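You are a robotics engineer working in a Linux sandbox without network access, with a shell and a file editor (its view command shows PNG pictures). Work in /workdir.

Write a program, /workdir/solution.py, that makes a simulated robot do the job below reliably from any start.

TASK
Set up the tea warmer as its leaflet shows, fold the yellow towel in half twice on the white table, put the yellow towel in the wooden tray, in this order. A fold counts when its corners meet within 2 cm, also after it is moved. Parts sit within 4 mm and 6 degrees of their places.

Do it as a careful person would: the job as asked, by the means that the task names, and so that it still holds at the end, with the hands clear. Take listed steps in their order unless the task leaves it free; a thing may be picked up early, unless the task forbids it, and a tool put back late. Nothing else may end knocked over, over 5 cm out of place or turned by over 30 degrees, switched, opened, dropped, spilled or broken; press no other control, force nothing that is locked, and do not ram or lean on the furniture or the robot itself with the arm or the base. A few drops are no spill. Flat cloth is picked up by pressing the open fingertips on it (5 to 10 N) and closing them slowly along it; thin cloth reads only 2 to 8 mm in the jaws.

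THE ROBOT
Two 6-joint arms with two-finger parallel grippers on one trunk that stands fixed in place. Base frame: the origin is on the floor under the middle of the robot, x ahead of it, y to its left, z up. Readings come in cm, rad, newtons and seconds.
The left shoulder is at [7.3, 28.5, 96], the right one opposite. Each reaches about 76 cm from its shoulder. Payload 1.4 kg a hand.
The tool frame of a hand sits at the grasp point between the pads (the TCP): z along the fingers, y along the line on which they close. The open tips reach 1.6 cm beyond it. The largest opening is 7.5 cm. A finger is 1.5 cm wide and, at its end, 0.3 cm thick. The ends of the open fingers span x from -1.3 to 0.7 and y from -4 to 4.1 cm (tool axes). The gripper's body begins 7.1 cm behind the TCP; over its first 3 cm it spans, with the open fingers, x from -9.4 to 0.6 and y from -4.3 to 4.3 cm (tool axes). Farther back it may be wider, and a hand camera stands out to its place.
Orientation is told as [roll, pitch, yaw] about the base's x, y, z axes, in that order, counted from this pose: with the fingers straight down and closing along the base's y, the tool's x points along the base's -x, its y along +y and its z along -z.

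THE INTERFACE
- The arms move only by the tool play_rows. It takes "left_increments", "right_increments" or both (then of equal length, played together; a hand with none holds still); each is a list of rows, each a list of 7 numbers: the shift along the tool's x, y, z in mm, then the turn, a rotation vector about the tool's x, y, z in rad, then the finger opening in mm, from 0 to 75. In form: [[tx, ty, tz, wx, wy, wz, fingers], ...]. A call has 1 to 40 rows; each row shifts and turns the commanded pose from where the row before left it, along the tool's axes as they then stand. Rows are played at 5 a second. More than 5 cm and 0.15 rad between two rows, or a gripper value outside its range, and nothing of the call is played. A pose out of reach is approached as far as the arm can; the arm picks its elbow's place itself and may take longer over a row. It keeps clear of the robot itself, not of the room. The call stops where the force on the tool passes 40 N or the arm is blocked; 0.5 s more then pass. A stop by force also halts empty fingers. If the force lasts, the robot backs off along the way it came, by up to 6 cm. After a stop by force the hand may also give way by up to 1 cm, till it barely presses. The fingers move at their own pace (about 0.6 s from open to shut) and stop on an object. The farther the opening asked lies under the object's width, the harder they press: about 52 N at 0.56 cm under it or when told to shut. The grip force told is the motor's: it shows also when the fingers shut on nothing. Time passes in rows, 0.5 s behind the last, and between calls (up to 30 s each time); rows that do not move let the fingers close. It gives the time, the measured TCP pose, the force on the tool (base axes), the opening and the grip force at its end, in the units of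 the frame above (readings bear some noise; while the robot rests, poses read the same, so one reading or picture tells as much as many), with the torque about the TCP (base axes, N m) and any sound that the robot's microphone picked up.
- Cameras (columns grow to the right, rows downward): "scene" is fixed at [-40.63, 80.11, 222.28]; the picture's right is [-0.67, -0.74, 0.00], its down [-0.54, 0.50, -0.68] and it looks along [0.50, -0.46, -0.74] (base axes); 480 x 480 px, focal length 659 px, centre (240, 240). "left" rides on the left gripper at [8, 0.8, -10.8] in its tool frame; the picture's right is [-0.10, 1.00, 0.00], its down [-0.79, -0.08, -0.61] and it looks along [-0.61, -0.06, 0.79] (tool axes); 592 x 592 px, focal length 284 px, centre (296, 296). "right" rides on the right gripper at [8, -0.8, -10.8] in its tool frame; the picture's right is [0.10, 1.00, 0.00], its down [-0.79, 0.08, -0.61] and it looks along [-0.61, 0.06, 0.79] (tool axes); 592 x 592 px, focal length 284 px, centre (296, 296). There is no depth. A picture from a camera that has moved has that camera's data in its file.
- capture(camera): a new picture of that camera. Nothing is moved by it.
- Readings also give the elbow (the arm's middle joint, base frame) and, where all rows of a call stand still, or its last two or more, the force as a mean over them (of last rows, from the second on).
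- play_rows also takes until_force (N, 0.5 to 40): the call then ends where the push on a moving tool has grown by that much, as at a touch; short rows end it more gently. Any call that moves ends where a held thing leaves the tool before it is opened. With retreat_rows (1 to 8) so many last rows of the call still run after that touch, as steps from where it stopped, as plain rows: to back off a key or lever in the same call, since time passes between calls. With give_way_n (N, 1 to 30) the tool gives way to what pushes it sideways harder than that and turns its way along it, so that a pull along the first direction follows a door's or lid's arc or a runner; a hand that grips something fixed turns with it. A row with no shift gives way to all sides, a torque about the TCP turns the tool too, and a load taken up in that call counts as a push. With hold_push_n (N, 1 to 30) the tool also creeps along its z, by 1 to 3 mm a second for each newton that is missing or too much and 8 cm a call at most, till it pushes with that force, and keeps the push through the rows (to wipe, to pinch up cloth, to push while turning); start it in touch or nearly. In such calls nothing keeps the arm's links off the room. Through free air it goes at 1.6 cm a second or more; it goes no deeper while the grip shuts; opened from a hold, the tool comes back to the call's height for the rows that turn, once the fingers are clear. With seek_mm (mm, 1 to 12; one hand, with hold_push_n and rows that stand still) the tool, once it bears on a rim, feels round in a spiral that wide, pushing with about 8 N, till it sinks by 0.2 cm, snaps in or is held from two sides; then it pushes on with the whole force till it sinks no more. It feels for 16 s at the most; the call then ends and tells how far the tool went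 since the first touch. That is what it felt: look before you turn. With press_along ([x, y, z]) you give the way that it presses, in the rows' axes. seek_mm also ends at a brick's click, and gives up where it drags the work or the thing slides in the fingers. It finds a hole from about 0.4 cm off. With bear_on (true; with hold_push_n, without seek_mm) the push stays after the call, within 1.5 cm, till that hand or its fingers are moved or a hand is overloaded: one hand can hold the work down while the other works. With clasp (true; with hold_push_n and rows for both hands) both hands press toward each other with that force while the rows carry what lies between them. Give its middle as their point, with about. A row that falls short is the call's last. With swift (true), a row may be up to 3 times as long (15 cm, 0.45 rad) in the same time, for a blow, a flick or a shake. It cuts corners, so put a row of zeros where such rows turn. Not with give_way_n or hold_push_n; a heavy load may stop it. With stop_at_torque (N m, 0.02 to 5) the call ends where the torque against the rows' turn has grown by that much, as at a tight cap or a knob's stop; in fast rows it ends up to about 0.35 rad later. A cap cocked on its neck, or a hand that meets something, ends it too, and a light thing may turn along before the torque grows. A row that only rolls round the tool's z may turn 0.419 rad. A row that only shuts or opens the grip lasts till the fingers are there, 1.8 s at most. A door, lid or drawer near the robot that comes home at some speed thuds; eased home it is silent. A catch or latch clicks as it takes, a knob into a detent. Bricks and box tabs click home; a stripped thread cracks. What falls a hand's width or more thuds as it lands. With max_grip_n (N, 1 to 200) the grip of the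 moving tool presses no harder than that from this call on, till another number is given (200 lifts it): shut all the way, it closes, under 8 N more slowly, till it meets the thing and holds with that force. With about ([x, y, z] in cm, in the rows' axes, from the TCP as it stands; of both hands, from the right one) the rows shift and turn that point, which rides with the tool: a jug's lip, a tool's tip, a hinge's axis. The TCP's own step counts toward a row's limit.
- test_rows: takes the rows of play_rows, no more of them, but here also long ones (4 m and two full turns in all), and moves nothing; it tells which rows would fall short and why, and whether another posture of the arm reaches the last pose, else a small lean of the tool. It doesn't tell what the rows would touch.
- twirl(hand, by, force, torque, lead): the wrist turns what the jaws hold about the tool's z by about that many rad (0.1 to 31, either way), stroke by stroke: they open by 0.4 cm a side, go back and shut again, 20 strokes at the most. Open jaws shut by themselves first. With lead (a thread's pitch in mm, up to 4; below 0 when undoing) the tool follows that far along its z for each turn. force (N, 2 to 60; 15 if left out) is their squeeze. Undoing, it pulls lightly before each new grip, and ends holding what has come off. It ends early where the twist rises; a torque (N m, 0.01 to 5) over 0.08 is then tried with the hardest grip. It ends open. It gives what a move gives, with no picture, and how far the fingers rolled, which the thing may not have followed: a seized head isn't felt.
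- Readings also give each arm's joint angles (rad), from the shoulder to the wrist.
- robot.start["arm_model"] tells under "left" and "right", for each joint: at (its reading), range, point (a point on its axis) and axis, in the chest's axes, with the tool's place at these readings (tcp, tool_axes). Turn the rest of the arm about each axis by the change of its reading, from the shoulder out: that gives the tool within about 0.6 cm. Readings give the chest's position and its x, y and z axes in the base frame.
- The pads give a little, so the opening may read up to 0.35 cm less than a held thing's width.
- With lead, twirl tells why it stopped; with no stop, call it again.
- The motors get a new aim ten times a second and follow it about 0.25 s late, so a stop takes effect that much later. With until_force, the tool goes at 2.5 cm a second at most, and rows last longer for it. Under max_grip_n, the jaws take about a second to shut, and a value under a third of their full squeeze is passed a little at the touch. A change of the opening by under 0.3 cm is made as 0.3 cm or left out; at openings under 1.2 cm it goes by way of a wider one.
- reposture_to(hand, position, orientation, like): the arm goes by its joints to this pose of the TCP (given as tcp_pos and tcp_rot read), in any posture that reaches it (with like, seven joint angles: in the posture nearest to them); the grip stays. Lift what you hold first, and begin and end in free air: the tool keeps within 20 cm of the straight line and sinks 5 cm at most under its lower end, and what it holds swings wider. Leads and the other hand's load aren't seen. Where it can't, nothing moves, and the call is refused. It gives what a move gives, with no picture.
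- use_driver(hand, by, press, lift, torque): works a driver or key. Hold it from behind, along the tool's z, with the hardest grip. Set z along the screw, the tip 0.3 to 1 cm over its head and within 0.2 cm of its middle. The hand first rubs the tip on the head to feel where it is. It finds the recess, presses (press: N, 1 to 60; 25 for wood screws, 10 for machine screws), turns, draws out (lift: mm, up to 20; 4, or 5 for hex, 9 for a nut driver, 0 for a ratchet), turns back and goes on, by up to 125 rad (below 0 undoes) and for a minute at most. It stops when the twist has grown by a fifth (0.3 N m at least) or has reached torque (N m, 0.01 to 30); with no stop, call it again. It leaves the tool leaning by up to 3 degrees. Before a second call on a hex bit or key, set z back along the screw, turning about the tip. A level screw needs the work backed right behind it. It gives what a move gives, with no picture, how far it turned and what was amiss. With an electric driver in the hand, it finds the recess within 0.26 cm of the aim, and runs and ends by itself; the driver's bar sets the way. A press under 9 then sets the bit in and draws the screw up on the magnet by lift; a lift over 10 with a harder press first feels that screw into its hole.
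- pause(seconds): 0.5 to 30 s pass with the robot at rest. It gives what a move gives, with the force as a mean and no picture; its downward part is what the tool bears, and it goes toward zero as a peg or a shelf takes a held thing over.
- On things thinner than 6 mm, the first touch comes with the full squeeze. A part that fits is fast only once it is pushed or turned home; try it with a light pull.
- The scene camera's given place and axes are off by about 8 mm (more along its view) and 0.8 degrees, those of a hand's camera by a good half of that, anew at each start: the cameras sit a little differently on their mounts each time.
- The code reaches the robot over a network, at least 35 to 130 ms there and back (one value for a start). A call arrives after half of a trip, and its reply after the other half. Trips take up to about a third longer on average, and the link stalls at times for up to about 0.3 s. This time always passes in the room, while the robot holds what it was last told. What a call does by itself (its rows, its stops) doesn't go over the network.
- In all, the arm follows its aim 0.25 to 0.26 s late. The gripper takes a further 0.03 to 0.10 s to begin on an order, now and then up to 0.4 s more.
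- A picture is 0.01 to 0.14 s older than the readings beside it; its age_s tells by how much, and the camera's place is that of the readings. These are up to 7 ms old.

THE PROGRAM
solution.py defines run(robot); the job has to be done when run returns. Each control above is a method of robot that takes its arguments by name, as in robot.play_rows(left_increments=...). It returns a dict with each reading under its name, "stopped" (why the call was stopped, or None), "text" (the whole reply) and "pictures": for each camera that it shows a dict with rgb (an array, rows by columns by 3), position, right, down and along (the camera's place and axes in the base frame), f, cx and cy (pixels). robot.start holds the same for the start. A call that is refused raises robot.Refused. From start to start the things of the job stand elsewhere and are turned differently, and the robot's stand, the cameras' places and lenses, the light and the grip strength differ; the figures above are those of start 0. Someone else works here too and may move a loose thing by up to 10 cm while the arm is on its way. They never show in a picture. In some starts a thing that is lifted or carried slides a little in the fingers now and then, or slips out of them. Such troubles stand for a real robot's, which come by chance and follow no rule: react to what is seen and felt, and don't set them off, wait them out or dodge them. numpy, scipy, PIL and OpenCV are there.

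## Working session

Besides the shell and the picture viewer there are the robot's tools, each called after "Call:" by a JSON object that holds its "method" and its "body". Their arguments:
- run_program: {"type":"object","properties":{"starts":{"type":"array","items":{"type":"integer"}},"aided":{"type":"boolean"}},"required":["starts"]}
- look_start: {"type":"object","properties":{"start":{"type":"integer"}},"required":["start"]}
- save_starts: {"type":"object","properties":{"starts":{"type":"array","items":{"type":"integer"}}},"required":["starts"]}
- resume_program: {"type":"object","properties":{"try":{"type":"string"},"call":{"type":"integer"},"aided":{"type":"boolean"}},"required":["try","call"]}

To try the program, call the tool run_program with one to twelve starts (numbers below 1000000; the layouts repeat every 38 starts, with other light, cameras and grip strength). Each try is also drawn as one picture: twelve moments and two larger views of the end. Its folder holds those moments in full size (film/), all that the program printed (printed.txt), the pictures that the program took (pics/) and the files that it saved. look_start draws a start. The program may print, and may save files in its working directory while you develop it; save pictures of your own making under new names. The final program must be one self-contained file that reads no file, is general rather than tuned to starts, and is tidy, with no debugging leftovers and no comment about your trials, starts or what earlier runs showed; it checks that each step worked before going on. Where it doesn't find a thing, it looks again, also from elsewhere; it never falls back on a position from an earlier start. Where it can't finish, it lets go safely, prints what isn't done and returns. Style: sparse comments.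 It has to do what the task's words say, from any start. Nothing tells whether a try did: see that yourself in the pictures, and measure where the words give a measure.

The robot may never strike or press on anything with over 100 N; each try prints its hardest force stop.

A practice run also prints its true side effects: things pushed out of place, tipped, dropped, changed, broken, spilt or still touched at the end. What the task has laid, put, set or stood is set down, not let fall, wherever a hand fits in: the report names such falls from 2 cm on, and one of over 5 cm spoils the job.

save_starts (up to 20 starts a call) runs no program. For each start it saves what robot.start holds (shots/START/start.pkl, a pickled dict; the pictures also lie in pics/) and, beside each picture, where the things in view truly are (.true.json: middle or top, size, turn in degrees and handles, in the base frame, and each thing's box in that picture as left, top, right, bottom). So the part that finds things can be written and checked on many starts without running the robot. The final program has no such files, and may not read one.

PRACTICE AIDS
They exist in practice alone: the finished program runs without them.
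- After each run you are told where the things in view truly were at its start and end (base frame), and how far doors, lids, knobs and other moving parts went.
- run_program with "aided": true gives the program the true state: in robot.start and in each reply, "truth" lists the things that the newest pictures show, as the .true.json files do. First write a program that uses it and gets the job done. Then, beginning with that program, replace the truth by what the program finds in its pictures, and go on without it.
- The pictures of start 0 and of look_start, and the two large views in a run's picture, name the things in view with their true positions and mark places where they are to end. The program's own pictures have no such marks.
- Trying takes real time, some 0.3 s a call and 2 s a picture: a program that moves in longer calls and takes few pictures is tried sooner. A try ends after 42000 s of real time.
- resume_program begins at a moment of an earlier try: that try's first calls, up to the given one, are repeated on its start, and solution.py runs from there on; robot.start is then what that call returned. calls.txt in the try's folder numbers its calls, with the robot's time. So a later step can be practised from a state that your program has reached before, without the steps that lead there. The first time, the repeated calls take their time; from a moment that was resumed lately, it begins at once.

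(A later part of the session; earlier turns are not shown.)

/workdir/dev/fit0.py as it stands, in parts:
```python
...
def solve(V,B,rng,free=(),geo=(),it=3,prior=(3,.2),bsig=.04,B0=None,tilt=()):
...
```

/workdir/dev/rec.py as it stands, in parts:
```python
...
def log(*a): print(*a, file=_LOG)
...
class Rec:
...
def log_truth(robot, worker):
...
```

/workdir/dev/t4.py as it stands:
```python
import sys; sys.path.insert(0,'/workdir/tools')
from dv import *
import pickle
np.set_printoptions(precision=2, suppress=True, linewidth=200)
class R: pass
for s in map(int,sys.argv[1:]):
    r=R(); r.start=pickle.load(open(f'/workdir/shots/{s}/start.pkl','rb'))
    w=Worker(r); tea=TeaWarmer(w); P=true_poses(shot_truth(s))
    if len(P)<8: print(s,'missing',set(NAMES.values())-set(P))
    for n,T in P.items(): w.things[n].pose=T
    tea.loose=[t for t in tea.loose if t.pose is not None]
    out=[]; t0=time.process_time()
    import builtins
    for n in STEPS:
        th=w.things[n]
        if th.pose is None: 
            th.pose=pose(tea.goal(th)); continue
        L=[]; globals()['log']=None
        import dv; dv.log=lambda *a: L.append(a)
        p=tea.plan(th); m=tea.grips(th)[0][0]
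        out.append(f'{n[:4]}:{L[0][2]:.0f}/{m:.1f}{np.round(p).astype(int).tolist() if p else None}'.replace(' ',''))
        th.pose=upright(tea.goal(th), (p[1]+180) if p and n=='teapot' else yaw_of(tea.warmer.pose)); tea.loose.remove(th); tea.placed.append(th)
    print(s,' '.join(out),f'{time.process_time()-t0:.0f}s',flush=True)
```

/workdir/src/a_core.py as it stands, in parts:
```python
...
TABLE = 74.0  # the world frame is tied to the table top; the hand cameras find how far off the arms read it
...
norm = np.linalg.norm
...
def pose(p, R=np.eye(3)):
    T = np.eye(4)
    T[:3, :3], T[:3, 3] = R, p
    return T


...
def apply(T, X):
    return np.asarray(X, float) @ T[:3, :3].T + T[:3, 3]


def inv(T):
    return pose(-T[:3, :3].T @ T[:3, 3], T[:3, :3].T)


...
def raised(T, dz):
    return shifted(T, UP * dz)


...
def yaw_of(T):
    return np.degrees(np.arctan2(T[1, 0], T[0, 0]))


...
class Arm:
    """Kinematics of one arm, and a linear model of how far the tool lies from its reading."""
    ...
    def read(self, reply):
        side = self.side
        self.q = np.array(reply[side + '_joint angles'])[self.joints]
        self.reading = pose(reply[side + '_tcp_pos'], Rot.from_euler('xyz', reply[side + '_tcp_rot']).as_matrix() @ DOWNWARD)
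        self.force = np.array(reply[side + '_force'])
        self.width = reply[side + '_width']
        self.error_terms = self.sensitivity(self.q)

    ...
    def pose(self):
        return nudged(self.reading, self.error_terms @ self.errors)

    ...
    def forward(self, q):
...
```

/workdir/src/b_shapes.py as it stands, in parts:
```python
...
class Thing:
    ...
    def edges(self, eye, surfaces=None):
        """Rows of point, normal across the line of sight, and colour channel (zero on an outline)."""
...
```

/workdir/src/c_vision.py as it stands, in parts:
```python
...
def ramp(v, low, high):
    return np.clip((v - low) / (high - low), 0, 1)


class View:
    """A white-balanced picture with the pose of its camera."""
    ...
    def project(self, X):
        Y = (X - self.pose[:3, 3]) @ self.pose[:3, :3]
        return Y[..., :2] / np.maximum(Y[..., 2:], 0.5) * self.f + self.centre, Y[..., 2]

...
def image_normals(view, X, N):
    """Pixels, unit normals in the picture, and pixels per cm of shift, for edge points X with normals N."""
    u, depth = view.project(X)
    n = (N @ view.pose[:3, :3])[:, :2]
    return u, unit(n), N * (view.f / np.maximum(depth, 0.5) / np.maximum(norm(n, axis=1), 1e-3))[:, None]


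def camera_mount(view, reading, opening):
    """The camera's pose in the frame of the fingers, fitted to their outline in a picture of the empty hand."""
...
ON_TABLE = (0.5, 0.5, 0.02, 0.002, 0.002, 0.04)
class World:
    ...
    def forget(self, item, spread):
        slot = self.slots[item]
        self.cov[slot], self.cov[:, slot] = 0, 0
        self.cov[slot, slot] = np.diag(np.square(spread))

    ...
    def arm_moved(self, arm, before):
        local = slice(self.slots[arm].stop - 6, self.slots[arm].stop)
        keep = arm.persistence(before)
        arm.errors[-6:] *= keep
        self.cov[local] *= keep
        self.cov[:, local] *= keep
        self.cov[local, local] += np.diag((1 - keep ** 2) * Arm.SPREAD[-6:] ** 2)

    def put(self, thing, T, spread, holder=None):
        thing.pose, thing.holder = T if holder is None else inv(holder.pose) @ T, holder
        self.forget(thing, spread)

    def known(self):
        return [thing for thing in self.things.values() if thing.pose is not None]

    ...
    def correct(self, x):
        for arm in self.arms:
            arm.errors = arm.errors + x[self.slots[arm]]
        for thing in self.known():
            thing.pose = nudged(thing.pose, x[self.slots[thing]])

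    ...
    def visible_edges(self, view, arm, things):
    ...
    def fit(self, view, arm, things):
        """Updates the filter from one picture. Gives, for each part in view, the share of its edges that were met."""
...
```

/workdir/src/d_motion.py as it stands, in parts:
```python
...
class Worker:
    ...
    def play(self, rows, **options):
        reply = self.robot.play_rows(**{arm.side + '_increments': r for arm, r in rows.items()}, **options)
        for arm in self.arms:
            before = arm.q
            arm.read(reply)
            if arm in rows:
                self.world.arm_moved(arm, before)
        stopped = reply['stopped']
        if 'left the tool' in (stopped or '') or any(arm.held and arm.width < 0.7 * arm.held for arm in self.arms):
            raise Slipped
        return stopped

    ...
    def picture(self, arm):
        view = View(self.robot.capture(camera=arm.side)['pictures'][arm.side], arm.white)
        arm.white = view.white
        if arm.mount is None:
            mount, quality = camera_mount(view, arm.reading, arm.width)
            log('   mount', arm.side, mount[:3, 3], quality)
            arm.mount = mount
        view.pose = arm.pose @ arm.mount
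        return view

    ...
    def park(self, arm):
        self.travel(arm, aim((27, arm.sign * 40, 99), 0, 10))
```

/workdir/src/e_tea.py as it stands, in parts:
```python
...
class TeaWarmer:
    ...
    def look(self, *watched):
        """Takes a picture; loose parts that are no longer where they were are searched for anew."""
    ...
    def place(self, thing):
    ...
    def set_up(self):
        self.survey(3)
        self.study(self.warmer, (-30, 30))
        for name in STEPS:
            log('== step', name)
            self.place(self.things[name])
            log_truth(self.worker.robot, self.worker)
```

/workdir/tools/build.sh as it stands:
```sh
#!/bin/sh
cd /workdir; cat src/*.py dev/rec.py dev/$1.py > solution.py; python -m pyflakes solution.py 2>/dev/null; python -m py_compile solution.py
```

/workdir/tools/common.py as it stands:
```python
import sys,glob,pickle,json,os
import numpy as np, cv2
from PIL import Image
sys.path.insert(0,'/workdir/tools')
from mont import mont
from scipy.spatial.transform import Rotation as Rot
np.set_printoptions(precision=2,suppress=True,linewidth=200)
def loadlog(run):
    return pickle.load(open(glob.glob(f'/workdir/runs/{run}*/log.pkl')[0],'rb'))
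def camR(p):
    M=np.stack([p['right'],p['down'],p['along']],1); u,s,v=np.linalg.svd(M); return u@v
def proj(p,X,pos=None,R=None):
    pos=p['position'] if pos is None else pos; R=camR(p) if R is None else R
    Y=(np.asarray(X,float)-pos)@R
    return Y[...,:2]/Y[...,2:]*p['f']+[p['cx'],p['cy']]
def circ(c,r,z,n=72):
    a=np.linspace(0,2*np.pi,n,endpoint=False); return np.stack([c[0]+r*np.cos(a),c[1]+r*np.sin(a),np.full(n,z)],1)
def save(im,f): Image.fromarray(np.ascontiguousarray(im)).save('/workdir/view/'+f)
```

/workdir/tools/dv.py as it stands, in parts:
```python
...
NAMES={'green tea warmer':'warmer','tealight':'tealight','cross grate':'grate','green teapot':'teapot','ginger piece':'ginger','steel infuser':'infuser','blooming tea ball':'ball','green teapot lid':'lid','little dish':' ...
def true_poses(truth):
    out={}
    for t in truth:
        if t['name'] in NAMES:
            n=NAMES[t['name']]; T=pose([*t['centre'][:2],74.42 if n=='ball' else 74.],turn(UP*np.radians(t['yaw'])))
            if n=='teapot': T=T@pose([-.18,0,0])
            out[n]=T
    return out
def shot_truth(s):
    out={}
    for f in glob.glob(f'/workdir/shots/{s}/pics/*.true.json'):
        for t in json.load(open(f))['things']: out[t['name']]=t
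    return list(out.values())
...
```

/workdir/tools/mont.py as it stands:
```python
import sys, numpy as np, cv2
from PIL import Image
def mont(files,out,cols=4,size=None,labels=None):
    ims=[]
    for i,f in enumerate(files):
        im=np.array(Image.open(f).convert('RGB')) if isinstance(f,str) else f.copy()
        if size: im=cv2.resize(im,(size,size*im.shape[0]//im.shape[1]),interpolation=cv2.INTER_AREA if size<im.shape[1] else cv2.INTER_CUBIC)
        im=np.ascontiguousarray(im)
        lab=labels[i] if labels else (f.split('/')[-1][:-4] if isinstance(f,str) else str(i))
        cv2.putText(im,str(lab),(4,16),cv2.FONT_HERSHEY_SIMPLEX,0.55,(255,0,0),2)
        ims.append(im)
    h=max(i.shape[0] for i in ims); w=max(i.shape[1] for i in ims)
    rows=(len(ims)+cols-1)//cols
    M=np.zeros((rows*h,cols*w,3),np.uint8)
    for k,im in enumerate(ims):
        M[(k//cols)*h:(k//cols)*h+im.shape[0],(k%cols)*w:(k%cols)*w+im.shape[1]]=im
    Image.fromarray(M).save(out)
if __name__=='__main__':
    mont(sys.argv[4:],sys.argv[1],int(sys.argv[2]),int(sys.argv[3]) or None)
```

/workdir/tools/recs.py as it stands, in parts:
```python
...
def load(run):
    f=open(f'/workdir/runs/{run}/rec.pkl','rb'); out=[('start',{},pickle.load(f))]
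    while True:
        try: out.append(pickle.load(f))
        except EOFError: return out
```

```bash
cd /workdir && python tools/mont.py view/m.png 3 592 runs/015_start21/ov_003.jpg runs/015_start21/ov_005.jpg runs/015_start21/ov_007.jpg runs/015_start21/ov_009.jpg runs/015_start21/ov_011.jpg runs/015_start21/ov_015.jpg; cat tools/recs.py; python - <<'EOF'
import sys; sys.path.insert(0,'/workdir/tools')
from dv import *
from recs import load
np.set_printoptions(precision=2, suppress=True, linewidth=200)
R=load('015_start21')
for n,T in true_poses(shot_truth(21)).items(): print(n,T[:2,3],round(yaw_of(T)))
for i in (3,5,7,9,11,13,15):
    r=R[i][2]; print(i,{NAMES[t['name']]:t['centre'][:2] for t in r.get('truth',[]) if t['name'] in NAMES})
EOF
```

```text
import pickle
def load(run):
    f=open(f'/workdir/runs/{run}/rec.pkl','rb'); out=[('start',{},pickle.load(f))]
    while True:
        try: out.append(pickle.load(f))
        except EOFError: return out
warmer [ 44.  -34.5] -45
tealight [ 30.9 -38.8] -85
grate [ 28.5 -45. ] -45
teapot [ 43.28 -58.61] 177
ginger [ 23.2 -43.4] -89
infuser [ 43.  -45.5] -90
ball [ 26.4 -30.9] -97
lid [ 22.2 -63.9] -162
dish [ 26.4 -30.9] -97
3 {'warmer': [44.0, -34.5], 'tealight': [30.9, -38.8], 'grate': [28.5, -45.0], 'teapot': [43.1, -58.6], 'ginger': [23.2, -43.4], 'infuser': [43.0, -45.5], 'ball': [26.4, -30.9], 'lid': [22.2, -63.9], 'dish': [26.4, -30.9]}
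5 {'warmer': [44.0, -34.5], 'tealight': [30.9, -38.8], 'grate': [28.5, -45.0], 'teapot': [43.1, -58.6], 'ginger': [23.2, -43.4], 'infuser': [43.0, -45.5], 'ball': [26.4, -30.9], 'lid': [22.2, -63.9], 'dish': [26.4, -30.9]}
7 {'warmer': [44.0, -34.5], 'tealight': [30.9, -38.8], 'grate': [28.5, -45.0], 'teapot': [43.1, -58.6], 'ginger': [23.2, -43.4], 'infuser': [43.0, -45.5], 'ball': [26.4, -30.9], 'lid': [22.2, -63.9], 'dish': [26.4, -30.9]}
9 {'warmer': [44.0, -34.5], 'tealight': [30.9, -38.8], 'grate': [28.5, -45.0], 'teapot': [43.1, -58.6], 'ginger': [23.2, -43.4], 'infuser': [43.0, -45.5], 'ball': [26.4, -30.9], 'lid': [22.2, -63.9], 'dish': [26.4, -30.9]}
11 {'warmer': [44.0, -34.5], 'tealight': [30.9, -38.8], 'grate': [28.5, -45.0], 'teapot': [43.1, -58.6], 'ginger': [23.2, -43.4], 'infuser': [43.0, -45.5], 'ball': [26.4, -30.9], 'lid': [22.2, -63.9], 'dish': [26.4, -30.9]}
13 {'warmer': [44.0, -34.5], 'tealight': [30.9, -38.8], 'grate': [28.5, -45.0], 'teapot': [43.1, -58.6], 'ginger': [23.2, -43.4], 'infuser': [43.0, -45.5], 'ball': [26.4, -30.9], 'lid': [22.2, -63.9], 'dish': [26.4, -30.9]}
15 {'warmer': [44.0, -34.5], 'tealight': [30.9, -38.8], 'grate': [28.5, -45.0], 'teapot': [43.1, -58.6], 'ginger': [23.2, -43.4], 'infuser': [43.0, -45.5], 'ball': [26.4, -30.9], 'lid': [22.2, -63.9], 'dish': [26.4, -30.9]}
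```

View /workdir/view/m.png

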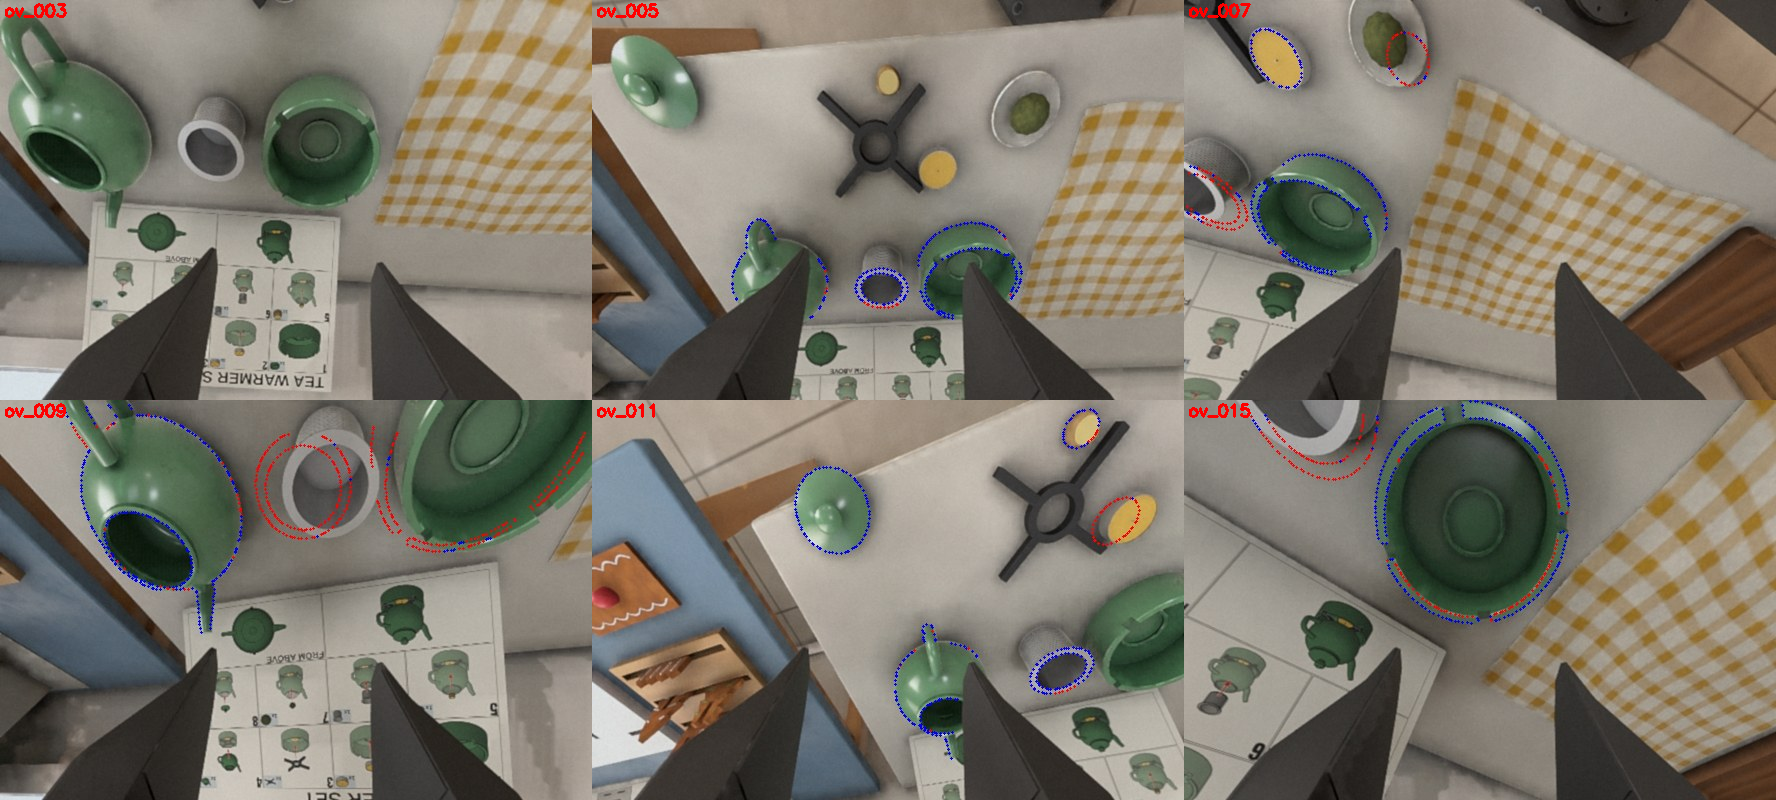

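```bash
cd /workdir && ls runs/015_start21/pics | head -6; cat > dev/b1.py <<'EOF'
import sys; sys.path.insert(0,'/workdir/tools')
from dv import *
import dv
from recs import load
np.set_printoptions(precision=2, suppress=True, linewidth=200)
dv.log=lambda *a: None
run=sys.argv[1]; R=load(run); N=int(sys.argv[2])
class O: pass
r=O(); r.start=R[0][2]; w=Worker(r); arm=w.right; W=w.world
files=sorted(glob.glob(f'runs/{run}/pics/*right*.png')+glob.glob(f'runs/{run}/pics/*right*.jpg'))
caps=[i for i,(n,k,_) in enumerate(R) if n=='capture' and k['camera']=='right']
files=files[len(files)-len(caps):]
P=true_poses(shot_truth(int(run.split('start')[1])))
last=None
for i,f in list(zip(caps,files))[:N]:
    j=max(k for k in range(i) if R[k][0]=='play_rows'); arm.read(R[j][2])
    pic=dict(R[i][2]['pictures']['right']); pic['rgb']=cv2.imread(f)[...,::-1]
    view=View(pic,arm.white); arm.white=view.white
    if arm.mount is None: arm.mount=camera_mount(view,arm.reading,arm.width)[0]
    best=None
    rng=np.random.default_rng(0)
    for t in range(14):
        arm.errors=np.zeros(len(Arm.SPREAD)); 
        if last is not None and t%2==0: arm.errors[-6:]=last
        if t>1: arm.errors[-6:]+=rng.normal(size=6)*[.5,.8,.3,.03,.02,.03]
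        W.forget(arm,np.r_[[1e-4]*(len(Arm.SPREAD)-6),[1.]*3,[.06]*3])
        for n,T in P.items(): W.put(w.things[n],T,[.04,.04,.01,1e-3,1e-3,.02])
        met=W.fit(view,arm,W.known()); sc=sum(m*min(60,len(view.edges[t])) for t,m in met.items())
        if best is None or sc>best[0]: best=sc,arm.errors[-6:].copy(),np.round(list(met.values()),1)
        if len(met)>1 and min(met.values())>.85: break
    last=best[1]; J=arm.forward(arm.q[None])[2][0]
    print(i,'q',arm.q,'e',last[:3],np.degrees(last[3:]).round(1),'dq',np.degrees(np.linalg.solve(J,last)).round(1),best[2])
EOF
python dev/b1.py 015_start21 9
```

```text
000_left.json
000_left.png
000_right.json
000_right.png
000_scene.json
000_scene.png
3 q [-0.2   0.06  1.71  1.12  1.52 -0.19] e [-0.89 -0.65  0.81] [-0.4 -6.1  0. ] dq [-2.  -7.2  6.2 -5.  -1.3 -1.7] [0.2 0.6 0.9 0.  0.2]
5 q [-0.46  0.1   1.78  1.28  1.55 -0.34] e [-0.11 -1.31  0.  ] [-2.3 -5.9 -2.5] dq [-3.1 -4.6  3.9 -5.6 -0.6 -0.6] [1.  0.9 0.9 1.  1.  1.  1.  1. ]
7 q [ 0.31  0.05  1.85  1.2   1.56 -0.03] e [0.75 0.78 0.3 ] [ 2.4 -2.8 -1.8] dq [-0.  -1.2  0.1 -2.3 -1.3  1.8] [0.3 1.  1.  1.  0.4]
9 q [-0.4   0.41  1.47  0.96  1.56 -0.12] e [-0.59 -0.45  1.3 ] [-1.2 -6.9 -1.9] dq [-1.5 -7.6  8.6 -7.8 -1.4  0.8] [0.2 0.5 0.2]
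11 q [-0.88  0.47  1.35  1.34  1.54 -0.5 ] e [-0.89 -4.42  0.3 ] [ 2.8 -4.3  0.6] dq [ -7.3   6.3 -10.3   3.7  -5.   -8. ] [0.1 0.2 0.3 1.  0.  0.  0. ]
13 q [-0.14  0.7   1.17  1.28  1.59  0.31] e [ 0.3  -0.39  0.05] [ 0.1 -6.6 -1.9] dq [-1.  -6.7 10.  -9.8 -1.   0.9] [0.8 1.  0.9 1. ]
15 q [-0.    0.7   1.18  1.28  1.54 -0.58] e [-0.12 -0.38  0.09] [ 1.8 -8.  -2.3] dq [ -1.4  -9.2  13.8 -12.6  -1.9   0.8] [0.8 1. ]
17 q [-0.18  0.12  1.65  1.22  1.52 -0.25] e [ 0.06 -0.58  0.51] [-0.2 -6.1 -2.1] dq [-1.6 -5.3  4.6 -5.5 -0.9  0.6] [0.9 1.  0.9 1.  1. ]
19 q [-0.31  0.15  2.31  0.59  1.74  0.67] e [ 0.24 -1.02  0.43] [-1.3 -6.7 -2.3] dq [-2.6 -5.5  4.9 -6.3 -0.8 -0.2] [0.9 0.9 0.4 0.8 1.  1.  1.  1. ]
```

```bash
cd /workdir && cat > tools/ed.py <<'EOF'
def sub(path, old, new, count=1):
    path = {'A':'src/a_core.py','B':'src/b_shapes.py','C':'src/c_vision.py','D':'src/d_motion.py','E':'src/e_tea.py','F':'src/f_cloth.py','G':'src/g_towel.py'}.get(path, path)
    s = open(path).read()
    assert old in s, (path, old)
    open(path, 'w').write(s.replace(old, new, count))
EOF
python - <<'EOF'
import sys; sys.path.insert(0,'tools')
from ed import sub
sub('C', '''    def fit(self, view, arm, things):
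        """Updates the filter from one picture. Gives, for each part in view, the share of its edges that were met."""
        prior, x = np.linalg.inv(self.cov), np.zeros(len(self.cov))
        for stage, widest in enumerate((28, 18, 11, 7, 4, 3, 2, 2)):
''', '''    def jacobian(self, arm, thing, X, a):
        """How the filter's terms move the part's points X along a, as seen from the hand."""
        J = np.zeros((len(X), len(self.cov)))
        J[:, self.slots[thing]] = np.c_[a, np.cross(X - thing.place[:3, 3], a)]
        if thing.holder is arm:
            J[:, self.slots[thing]] = J[:, self.slots[thing]] @ np.kron(np.eye(2), arm.pose[:3, :3])
        else:
            J[:, self.slots[arm]] = -np.c_[a, np.cross(X - arm.pose[:3, 3], a)] @ arm.error_terms
        return J

    def rough_step(self, view, arm, things):
        """Tries out the three main ways in which the filter's errors can shift the picture."""
        rows, flows = [], []
        for thing, E in self.visible_edges(view, arm, things).items():
            E = E[::1 + len(E) // 30]
            X = apply(thing.place, E[:, :3])
            u, n, _ = image_normals(view, X, E[:, 3:6] @ thing.place[:3, :3].T)
            slopes = np.stack([view.project(X + d)[0] - u for d in 0.01 * np.eye(3)], 2) * 100
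            rows.append(np.c_[u, n, E[:, 6:]])
            flows.append(self.jacobian(arm, thing, X.repeat(2, 0), slopes.reshape(-1, 3)))
        if not rows:
            return np.zeros(len(self.cov))
        (u, n, channels), root = np.split(np.vstack(rows), [2, 4], axis=1), np.linalg.cholesky(self.cov)
        shifts, sizes, ways = np.linalg.svd(np.vstack(flows) @ root, full_matrices=False)
        counts = np.minimum(sizes[:3] / np.sqrt(len(u)) * 1.6, (18, 12, 4)).astype(int)
        tries = np.stack(np.meshgrid(*(np.arange(-k, k + 1) * 4 / (k + 0.5) for k in counts)), -1).reshape(-1, 3)
        at = u + (tries * sizes[:3] @ shifts[:, :3].T).reshape(len(tries), -1, 2)
        inner, outer = (cv2.remap(view.image, (at + s * n).astype(np.float32), None, cv2.INTER_NEAREST,
                                  borderMode=cv2.BORDER_REPLICATE) for s in (-3, 3))
        drop = ((inner - outer) * channels).sum(2)
        scores = ramp(np.where((channels > 0).all(1), abs(drop), drop), 0.03, 0.2).mean(1) - 0.012 * (tries ** 2).sum(1)
        return root @ (tries[scores.argmax()] @ ways[:3])

    def fit(self, view, arm, things, rough=False):
        """Updates the filter from one picture. Gives, for each part in view, the share of its edges that were met."""
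        prior = np.linalg.inv(self.cov)
        x = self.rough_step(view, arm, things) if rough else np.zeros(len(self.cov))
        self.correct(x)
        for stage, widest in enumerate((12, 9, 7, 5, 4, 3, 2, 2) if rough else (28, 18, 11, 7, 4, 3, 2, 2)):
''')
sub('C', '''                J = np.zeros((len(E), len(x)))
                J[:, self.slots[thing]] = np.c_[a, np.cross(X - T[:3, 3], a)]
                if thing.holder is arm:
                    J[:, self.slots[thing]] = J[:, self.slots[thing]] @ np.kron(np.eye(2), arm.pose[:3, :3])
                else:
                    J[:, self.slots[arm]] = -np.c_[a, np.cross(X - arm.pose[:3, 3], a)] @ arm.error_terms
                reach''', '''                J = self.jacobian(arm, thing, X, a)
                reach''')
sub('D', '''        met = world.fit(view, arm, world.known())
        view.edges_before''', '''        met = world.fit(view, arm, world.known(), rough=True)
        view.edges_before''')
sub('D', "if t is thing or t not in view.lost]).get", "if t is thing or t not in view.lost], True).get")
EOF
cat > dev/b2.py <<'EOF'
import sys; sys.path.insert(0,'/workdir/tools')
from dv import *
import dv
from recs import load
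np.set_printoptions(precision=2, suppress=True, linewidth=200)
V=len(sys.argv)>3
dv.log=(lambda *a: print(*a)) if V else (lambda *a: print(*a) if 'LOST' in a[0] or 'wide' in a[0] else None)
dv.debug_look=lambda w,a,v: print('   met',' '.join(f'{t.name[:5]}:{m:.2f}/{len(v.edges.get(t, []))}' for t, m in v.met.items())) if V else None
for run in sys.argv[1].split(','):
    R=load(run); N=int(sys.argv[2])
    class O:
        def capture(s,camera): return {'pictures':{camera:s.pic}}
    r=O(); r.start=R[0][2]; w=Worker(r); arm=w.right; W=w.world; tea=TeaWarmer(w)
    files=sorted(glob.glob(f'runs/{run}/pics/*right*.png'))
    caps=[i for i,(n,k,_) in enumerate(R) if n=='capture' and k['camera']=='right']
    files=files[len(files)-len(caps):]
    P=true_poses(shot_truth(int(run.split('start')[1]))); t0=time.process_time()
    for i,f in list(zip(caps,files))[:N]:
        j=max(k for k in range(i) if R[k][0]=='play_rows'); q=arm.q; arm.read(R[j][2]); W.arm_moved(arm,q)
        r.pic=dict(R[i][2]['pictures']['right']); r.pic['rgb']=cv2.imread(f)[...,::-1]
        tea.look()
        if V: print(i,np.degrees((arm.error_terms@arm.errors)[3:]).round(1))
    print(run,' '.join(f'{n[:4]}:{(w.things[n].pose-T)[:2,3].round(1)}' for n,T in P.items() if w.things[n].pose is not None),f'{time.process_time()-t0:.0f}s')
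EOF
python dev/b2.py 015_start21 8 v
```

```text
   mount right [  7.25  -0.81 -10.15] 0.9615384615384616
   met 
     cand teapot [ 40.2 -33.8  74. ] 0.99 0.39
     cand teapot [ 41. -57.  74.] 0.87 0.91
     cand warmer [ 43.8 -33.4  74. ] 0.97 0.9
     cand infuser [ 42.6 -44.6  74. ] 0.99 1.0
     cand ginger [ 37.8 -23.4  74. ] 0.6 0.38
     cand ginger [ 34.2 -23.   74. ] 0.55 0.42
     cand ginger [ 41.  -23.8  74. ] 0.55 0.42
3 [-0.4 -5.9 -2.9]
   met warme:0.97/120 teapo:0.96/54 infus:1.00/72
     cand lid [ 21.4 -62.2  74. ] 0.85 1.0
     cand tealight [ 31.  -37.4  74. ] 0.89 1.0
     cand ball [ 27.  -29.4  74.3] 0.87 1.0
     cand ginger [ 23.4 -41.8  74. ] 1.0 0.92
5 [-2.5 -5.8 -4.4]
   met warme:0.97/179 teali:1.00/50 ball:1.00/46 infus:1.00/51
7 [ 2.7 -6.  -3.5]
   met warme:0.68/146 teapo:0.85/259 infus:0.99/164
9 [-1.2 -5.5 -3.1]
   met warme:0.95/112 teapo:0.93/97 lid:1.00/75 teali:1.00/39 ginge:1.00/33 infus:1.00/84
     cand grate [ 29.8 -44.6  74. ] 0.57 0.99
11 [-4.3 -4.4 -3.6]
   met warme:0.73/292 grate:1.00/22 teapo:0.94/98 infus:1.00/138
13 [-0.6 -6.  -3.4]
   met warme:0.74/298 infus:1.00/76
15 [ 1.  -6.3 -3.2]
   met warme:0.91/181 grate:1.00/41 teapo:0.89/213 teali:1.00/33 infus:1.00/103
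17 [-0.4 -5.9 -3.1]
015_start21 warm:[1.7 0.2] teal:[1.6 0.4] grat:[1.5 0.3] teap:[ 1.4 -0. ] ging:[1.5 0.4] infu:[1.6 0.1] ball:[1.7 0.5] lid:[1.2 0.4] dish:[0.5 1.5] 9s
```

```bash
cd /workdir && grep -h "mount" runs/01[0-5]*/dev.txt; python dev/b2.py 015_start8,015_start12,015_start5,015_start34,015_start36 7; cat >> dev/b2.py <<'EOF'
EOF
sed -i 's/^        tea.look()$/        v=tea.look(); V and cv2.imwrite(f"view\/r_{i:03d}.png",overlay(v,s=2)[...,::-1])/' dev/b2.py; python dev/b2.py 015_start21 7 v >/dev/null; python tools/mont.py view/m.png 2 900 view/r_009.png view/r_015.png
```

```text
   mount right [  7.88  -0.64 -10.51] 0.8942307692307693
   mount right [  7.88  -0.64 -10.51] 0.8942307692307693
   mount right [  8.37  -1.24 -10.91] 0.9711538461538461
   mount right [  8.36  -1.25 -10.9 ] 0.9615384615384616
   mount right [  8.04  -1.02 -10.94] 0.9134615384615384
   mount right [  7.25  -0.81 -10.15] 0.9615384615384616
   mount right [  8.48  -0.48 -11.13] 0.9230769230769231
   mount right [  8.07  -0.84 -10.33] 0.9134615384615384
   mount right [  8.21  -0.58 -10.78] 0.9230769230769231
   mount right [  7.88  -0.64 -10.51] 0.9134615384615384
015_start8 warm:[0.2 0.1] teal:[0.1 0.2] grat:[-0.   0.1] teap:[ 0.1 -0.1] ging:[-0.1  0.1] infu:[0.1 0. ] ball:[0.  0.3] lid:[-0.2 -0. ] dish:[-1.   0.2] 7s
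015_start12 warm:[-0.  0.] teal:[-0.1  0.1] grat:[-0.2  0. ] teap:[-0.1 -0.2] ging:[-0.2  0.1] infu:[-0.1 -0. ] ball:[-0.1  0.2] lid:[-0.2 -0.1] dish:[-0.3  0.1] 8s
015_start5 warm:[-0.7  0.4] teal:[-0.7  0.1] grat:[-0.4 -0.1] teap:[-0.   0.2] ging:[-0.8 -0.2] infu:[-0.4  0.3] ball:[-0.9  0.1] lid:[ 0.  -0.3] dish:[-0.7 -0.5] 8s
015_start34 warm:[0.2 0.8] teal:[0.2 0.5] grat:[0.2 0.5] teap:[0.6 0.5] ging:[0.4 0.5] infu:[0.4 0.7] ball:[0.  0.7] lid:[0.4 0.2] dish:[-0.9  0.7] 9s
015_start36 warm:[-0.3  0.8] teal:[-0.3  0.4] grat:[0.  0.2] teap:[0.5 0.6] ging:[-0.4  0.3] infu:[0.  0.8] ball:[-0.6  0.4] lid:[0.4 0.1] dish:[-1.  -0.5] 7sTraceback (most recent call last):
  File "/workdir/dev/b2.py", line 21, in <module>
    v=tea.look(); V and cv2.imwrite(f"view/r_{i:03d}.png",overlay(v,s=2)[...,::-1])
                                                          ~~~~~~~^^^^^^^
  File "/workdir/tools/dv.py", line 23, in overlay
    T=th.place; u,n,a=image_normals(view,apply(T,E[:,:3]),E[:,3:6]@T[:3,:3].T)
                                         ~~~~~^^^^^^^^^^^
  File "/workdir/src/a_core.py", line 46, in apply
    return np.asarray(X, float) @ T[:3, :3].T + T[:3, 3]
                                  ~^^^^^^^^
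TypeError: 'NoneType' object is not subscriptable
Traceback (most recent call last):
  File "/workdir/tools/mont.py", line 19, in <module>
    mont(sys.argv[4:],sys.argv[1],int(sys.argv[2]),int(sys.argv[3]) or None)
    ~~~~^^^^^^^^^^^^^^^^^^^^^^^^^^^^^^^^^^^^^^^^^^^^^^^^^^^^^^^^^^^^^^^^^^^^
  File "/workdir/tools/mont.py", line 6, in mont
    im=np.array(Image.open(f).convert('RGB')) if isinstance(f,str) else f.copy()
                ~~~~~~~~~~^^^
FileNotFoundError: [Errno 2] No such file or directory: 'view/r_009.png'
```

View /workdir/view/m.png

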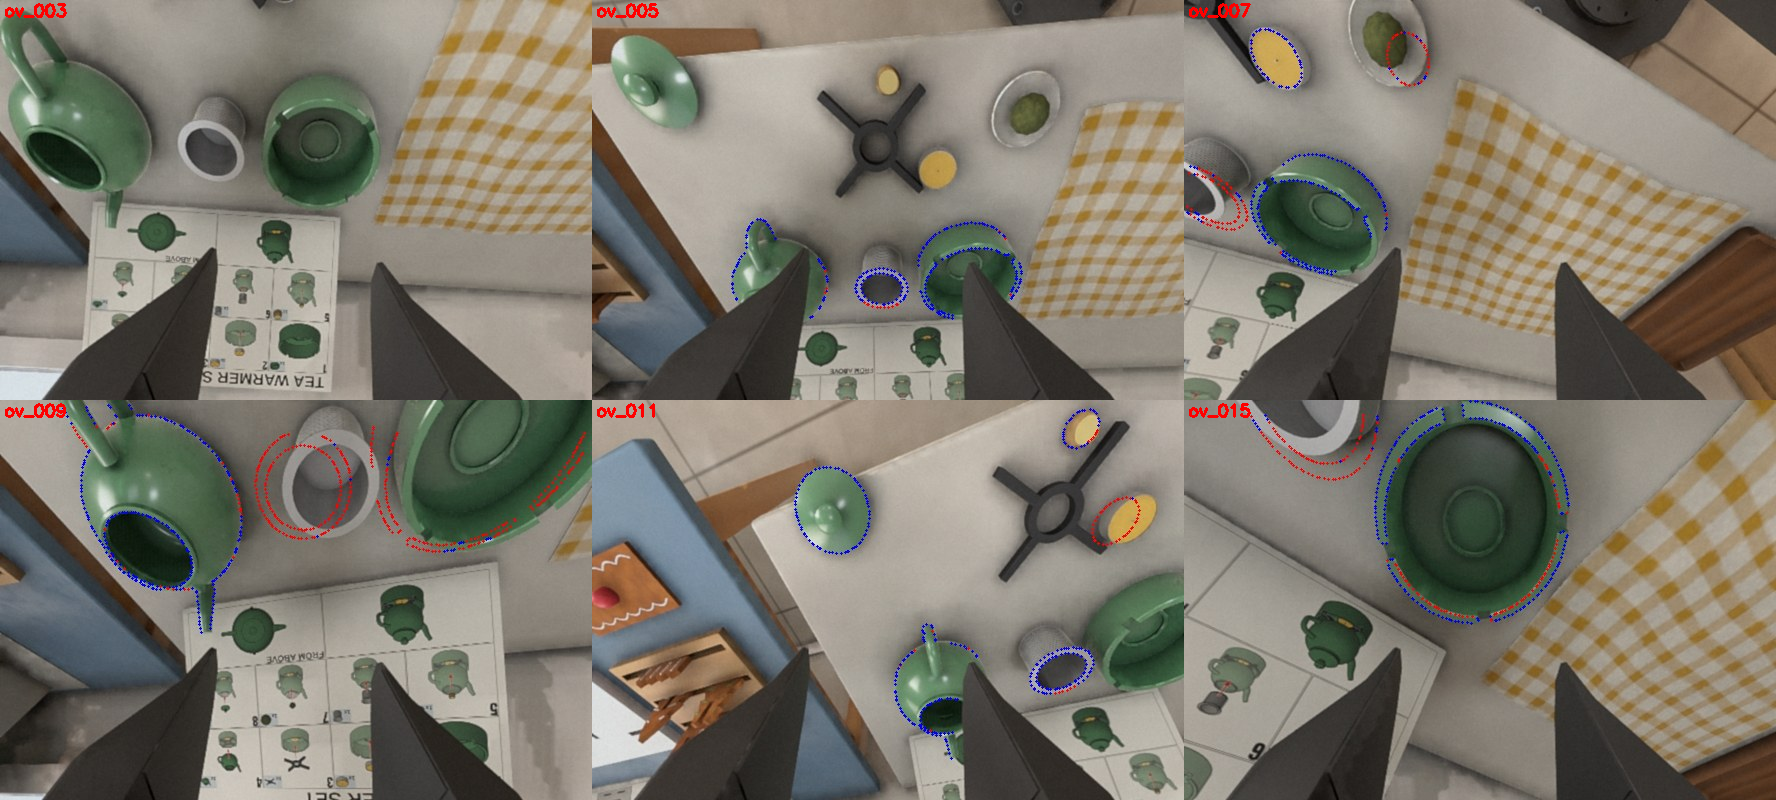

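```bash
cd /workdir && python - <<'EOF'
import sys; sys.path.insert(0,'tools')
from ed import sub
sub('E', '''        if found and thing.name == 'ball' and self.things['dish'].pose is None:
            self.world.put(self.things['dish'], raised(thing.pose, -0.4), ON_TABLE)
''', '')
sub('E', '''                log('   LOST', thing.name, former[:2, 3], None if thing.pose is None else thing.pose[:2, 3])
''', '''                log('   LOST', thing.name, former[:2, 3], None if thing.pose is None else thing.pose[:2, 3])
        ball, dish = self.things['ball'], self.things['dish']
        if ball.pose is not None and ball.holder is None and (dish.pose is None or norm((ball.pose - dish.pose)[:2, 3]) < 2):
            dish.pose = pose(np.r_[ball.pose[:2, 3], TABLE])
''')
EOF
cat >> dev/rec.py <<'EOF'
def save_state(worker, name='state.pkl'):
    keys = ('errors', 'mount', 'white', 'opening', 'held')
    pickle.dump(dict(n=worker.robot.n, start={k: v for k, v in worker.robot.start.items() if k != 'pictures'}, cov=worker.world.cov, arms=[{k: getattr(a, k) for k in keys} for a in worker.arms], things={n: t.pose for n, t in worker.things.items()}), open(name, 'wb'))
    log('STATE', name, 'call', worker.robot.n)
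def load_state(robot, path):
    S = pickle.load(open(path, 'rb')); now = robot.start; robot.start = S['start']
    worker = Worker(robot); worker.world.cov = S['cov']
    for a, d in zip(worker.arms, S['arms']):
        a.__dict__.update(d)
        if a.side + '_tcp_pos' in now: a.read(now)
    for n, T in S['things'].items(): worker.things[n].pose = T
    robot.start = dict(S['start'], **now); robot.n = S['n']
    return worker
EOF
cat > dev/x2.py <<'EOF'
def run(robot):
    robot = Rec(robot)
    try:
        worker = Worker(robot)
        worker.park(worker.left)
        TeaWarmer(worker).set_up()
        robot.capture(camera='scene'); log_truth(robot, worker)
        worker.park(worker.right)
        save_state(worker)
    except Exception:
        log(traceback.format_exc()); print(traceback.format_exc()[-150:])
EOF
tools/build.sh x2; timeout 500 python dev/t4.py 5 12 13 17 | cut -c1-220
```

```text
5 teal:9/3.1[-20,0,15] grat:10/3.3[-8,0,15] teap:15/3.3[-13,45,30] ging:9/3.1[10,10,10] infu:8/2.7[-50,0,5] ball:7/1.7[10,10,15] lid:10/3.3[-20,0,15] 17s
12 teal:10/3.2[0,0,15] grat:9/3.0[0,0,5] teap:14/3.2[-1,45,30] ging:9/2.9[50,10,10] infu:8/2.7[-50,0,0] ball:6/1.6[20,10,10] lid:10/3.3[-20,0,15] 16s
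13 teal:10/3.1[-10,0,15] grat:10/3.3[-5,0,15] teap:14/3.2[2,45,30] ging:10/3.3[10,10,20] infu:8/2.7[70,10,20] ball:7/1.7[20,10,15] lid:9/3.3[-10,0,20] 17s
17 teal:9/3.0[50,10,15] grat:10/3.3[-4,0,15] teap:15/3.2[0,45,30] ging:8/2.8[30,10,35] infu:8/2.7[-50,0,5] ball:7/1.7[10,10,20] lid:10/3.3[-20,0,15] 21s
```

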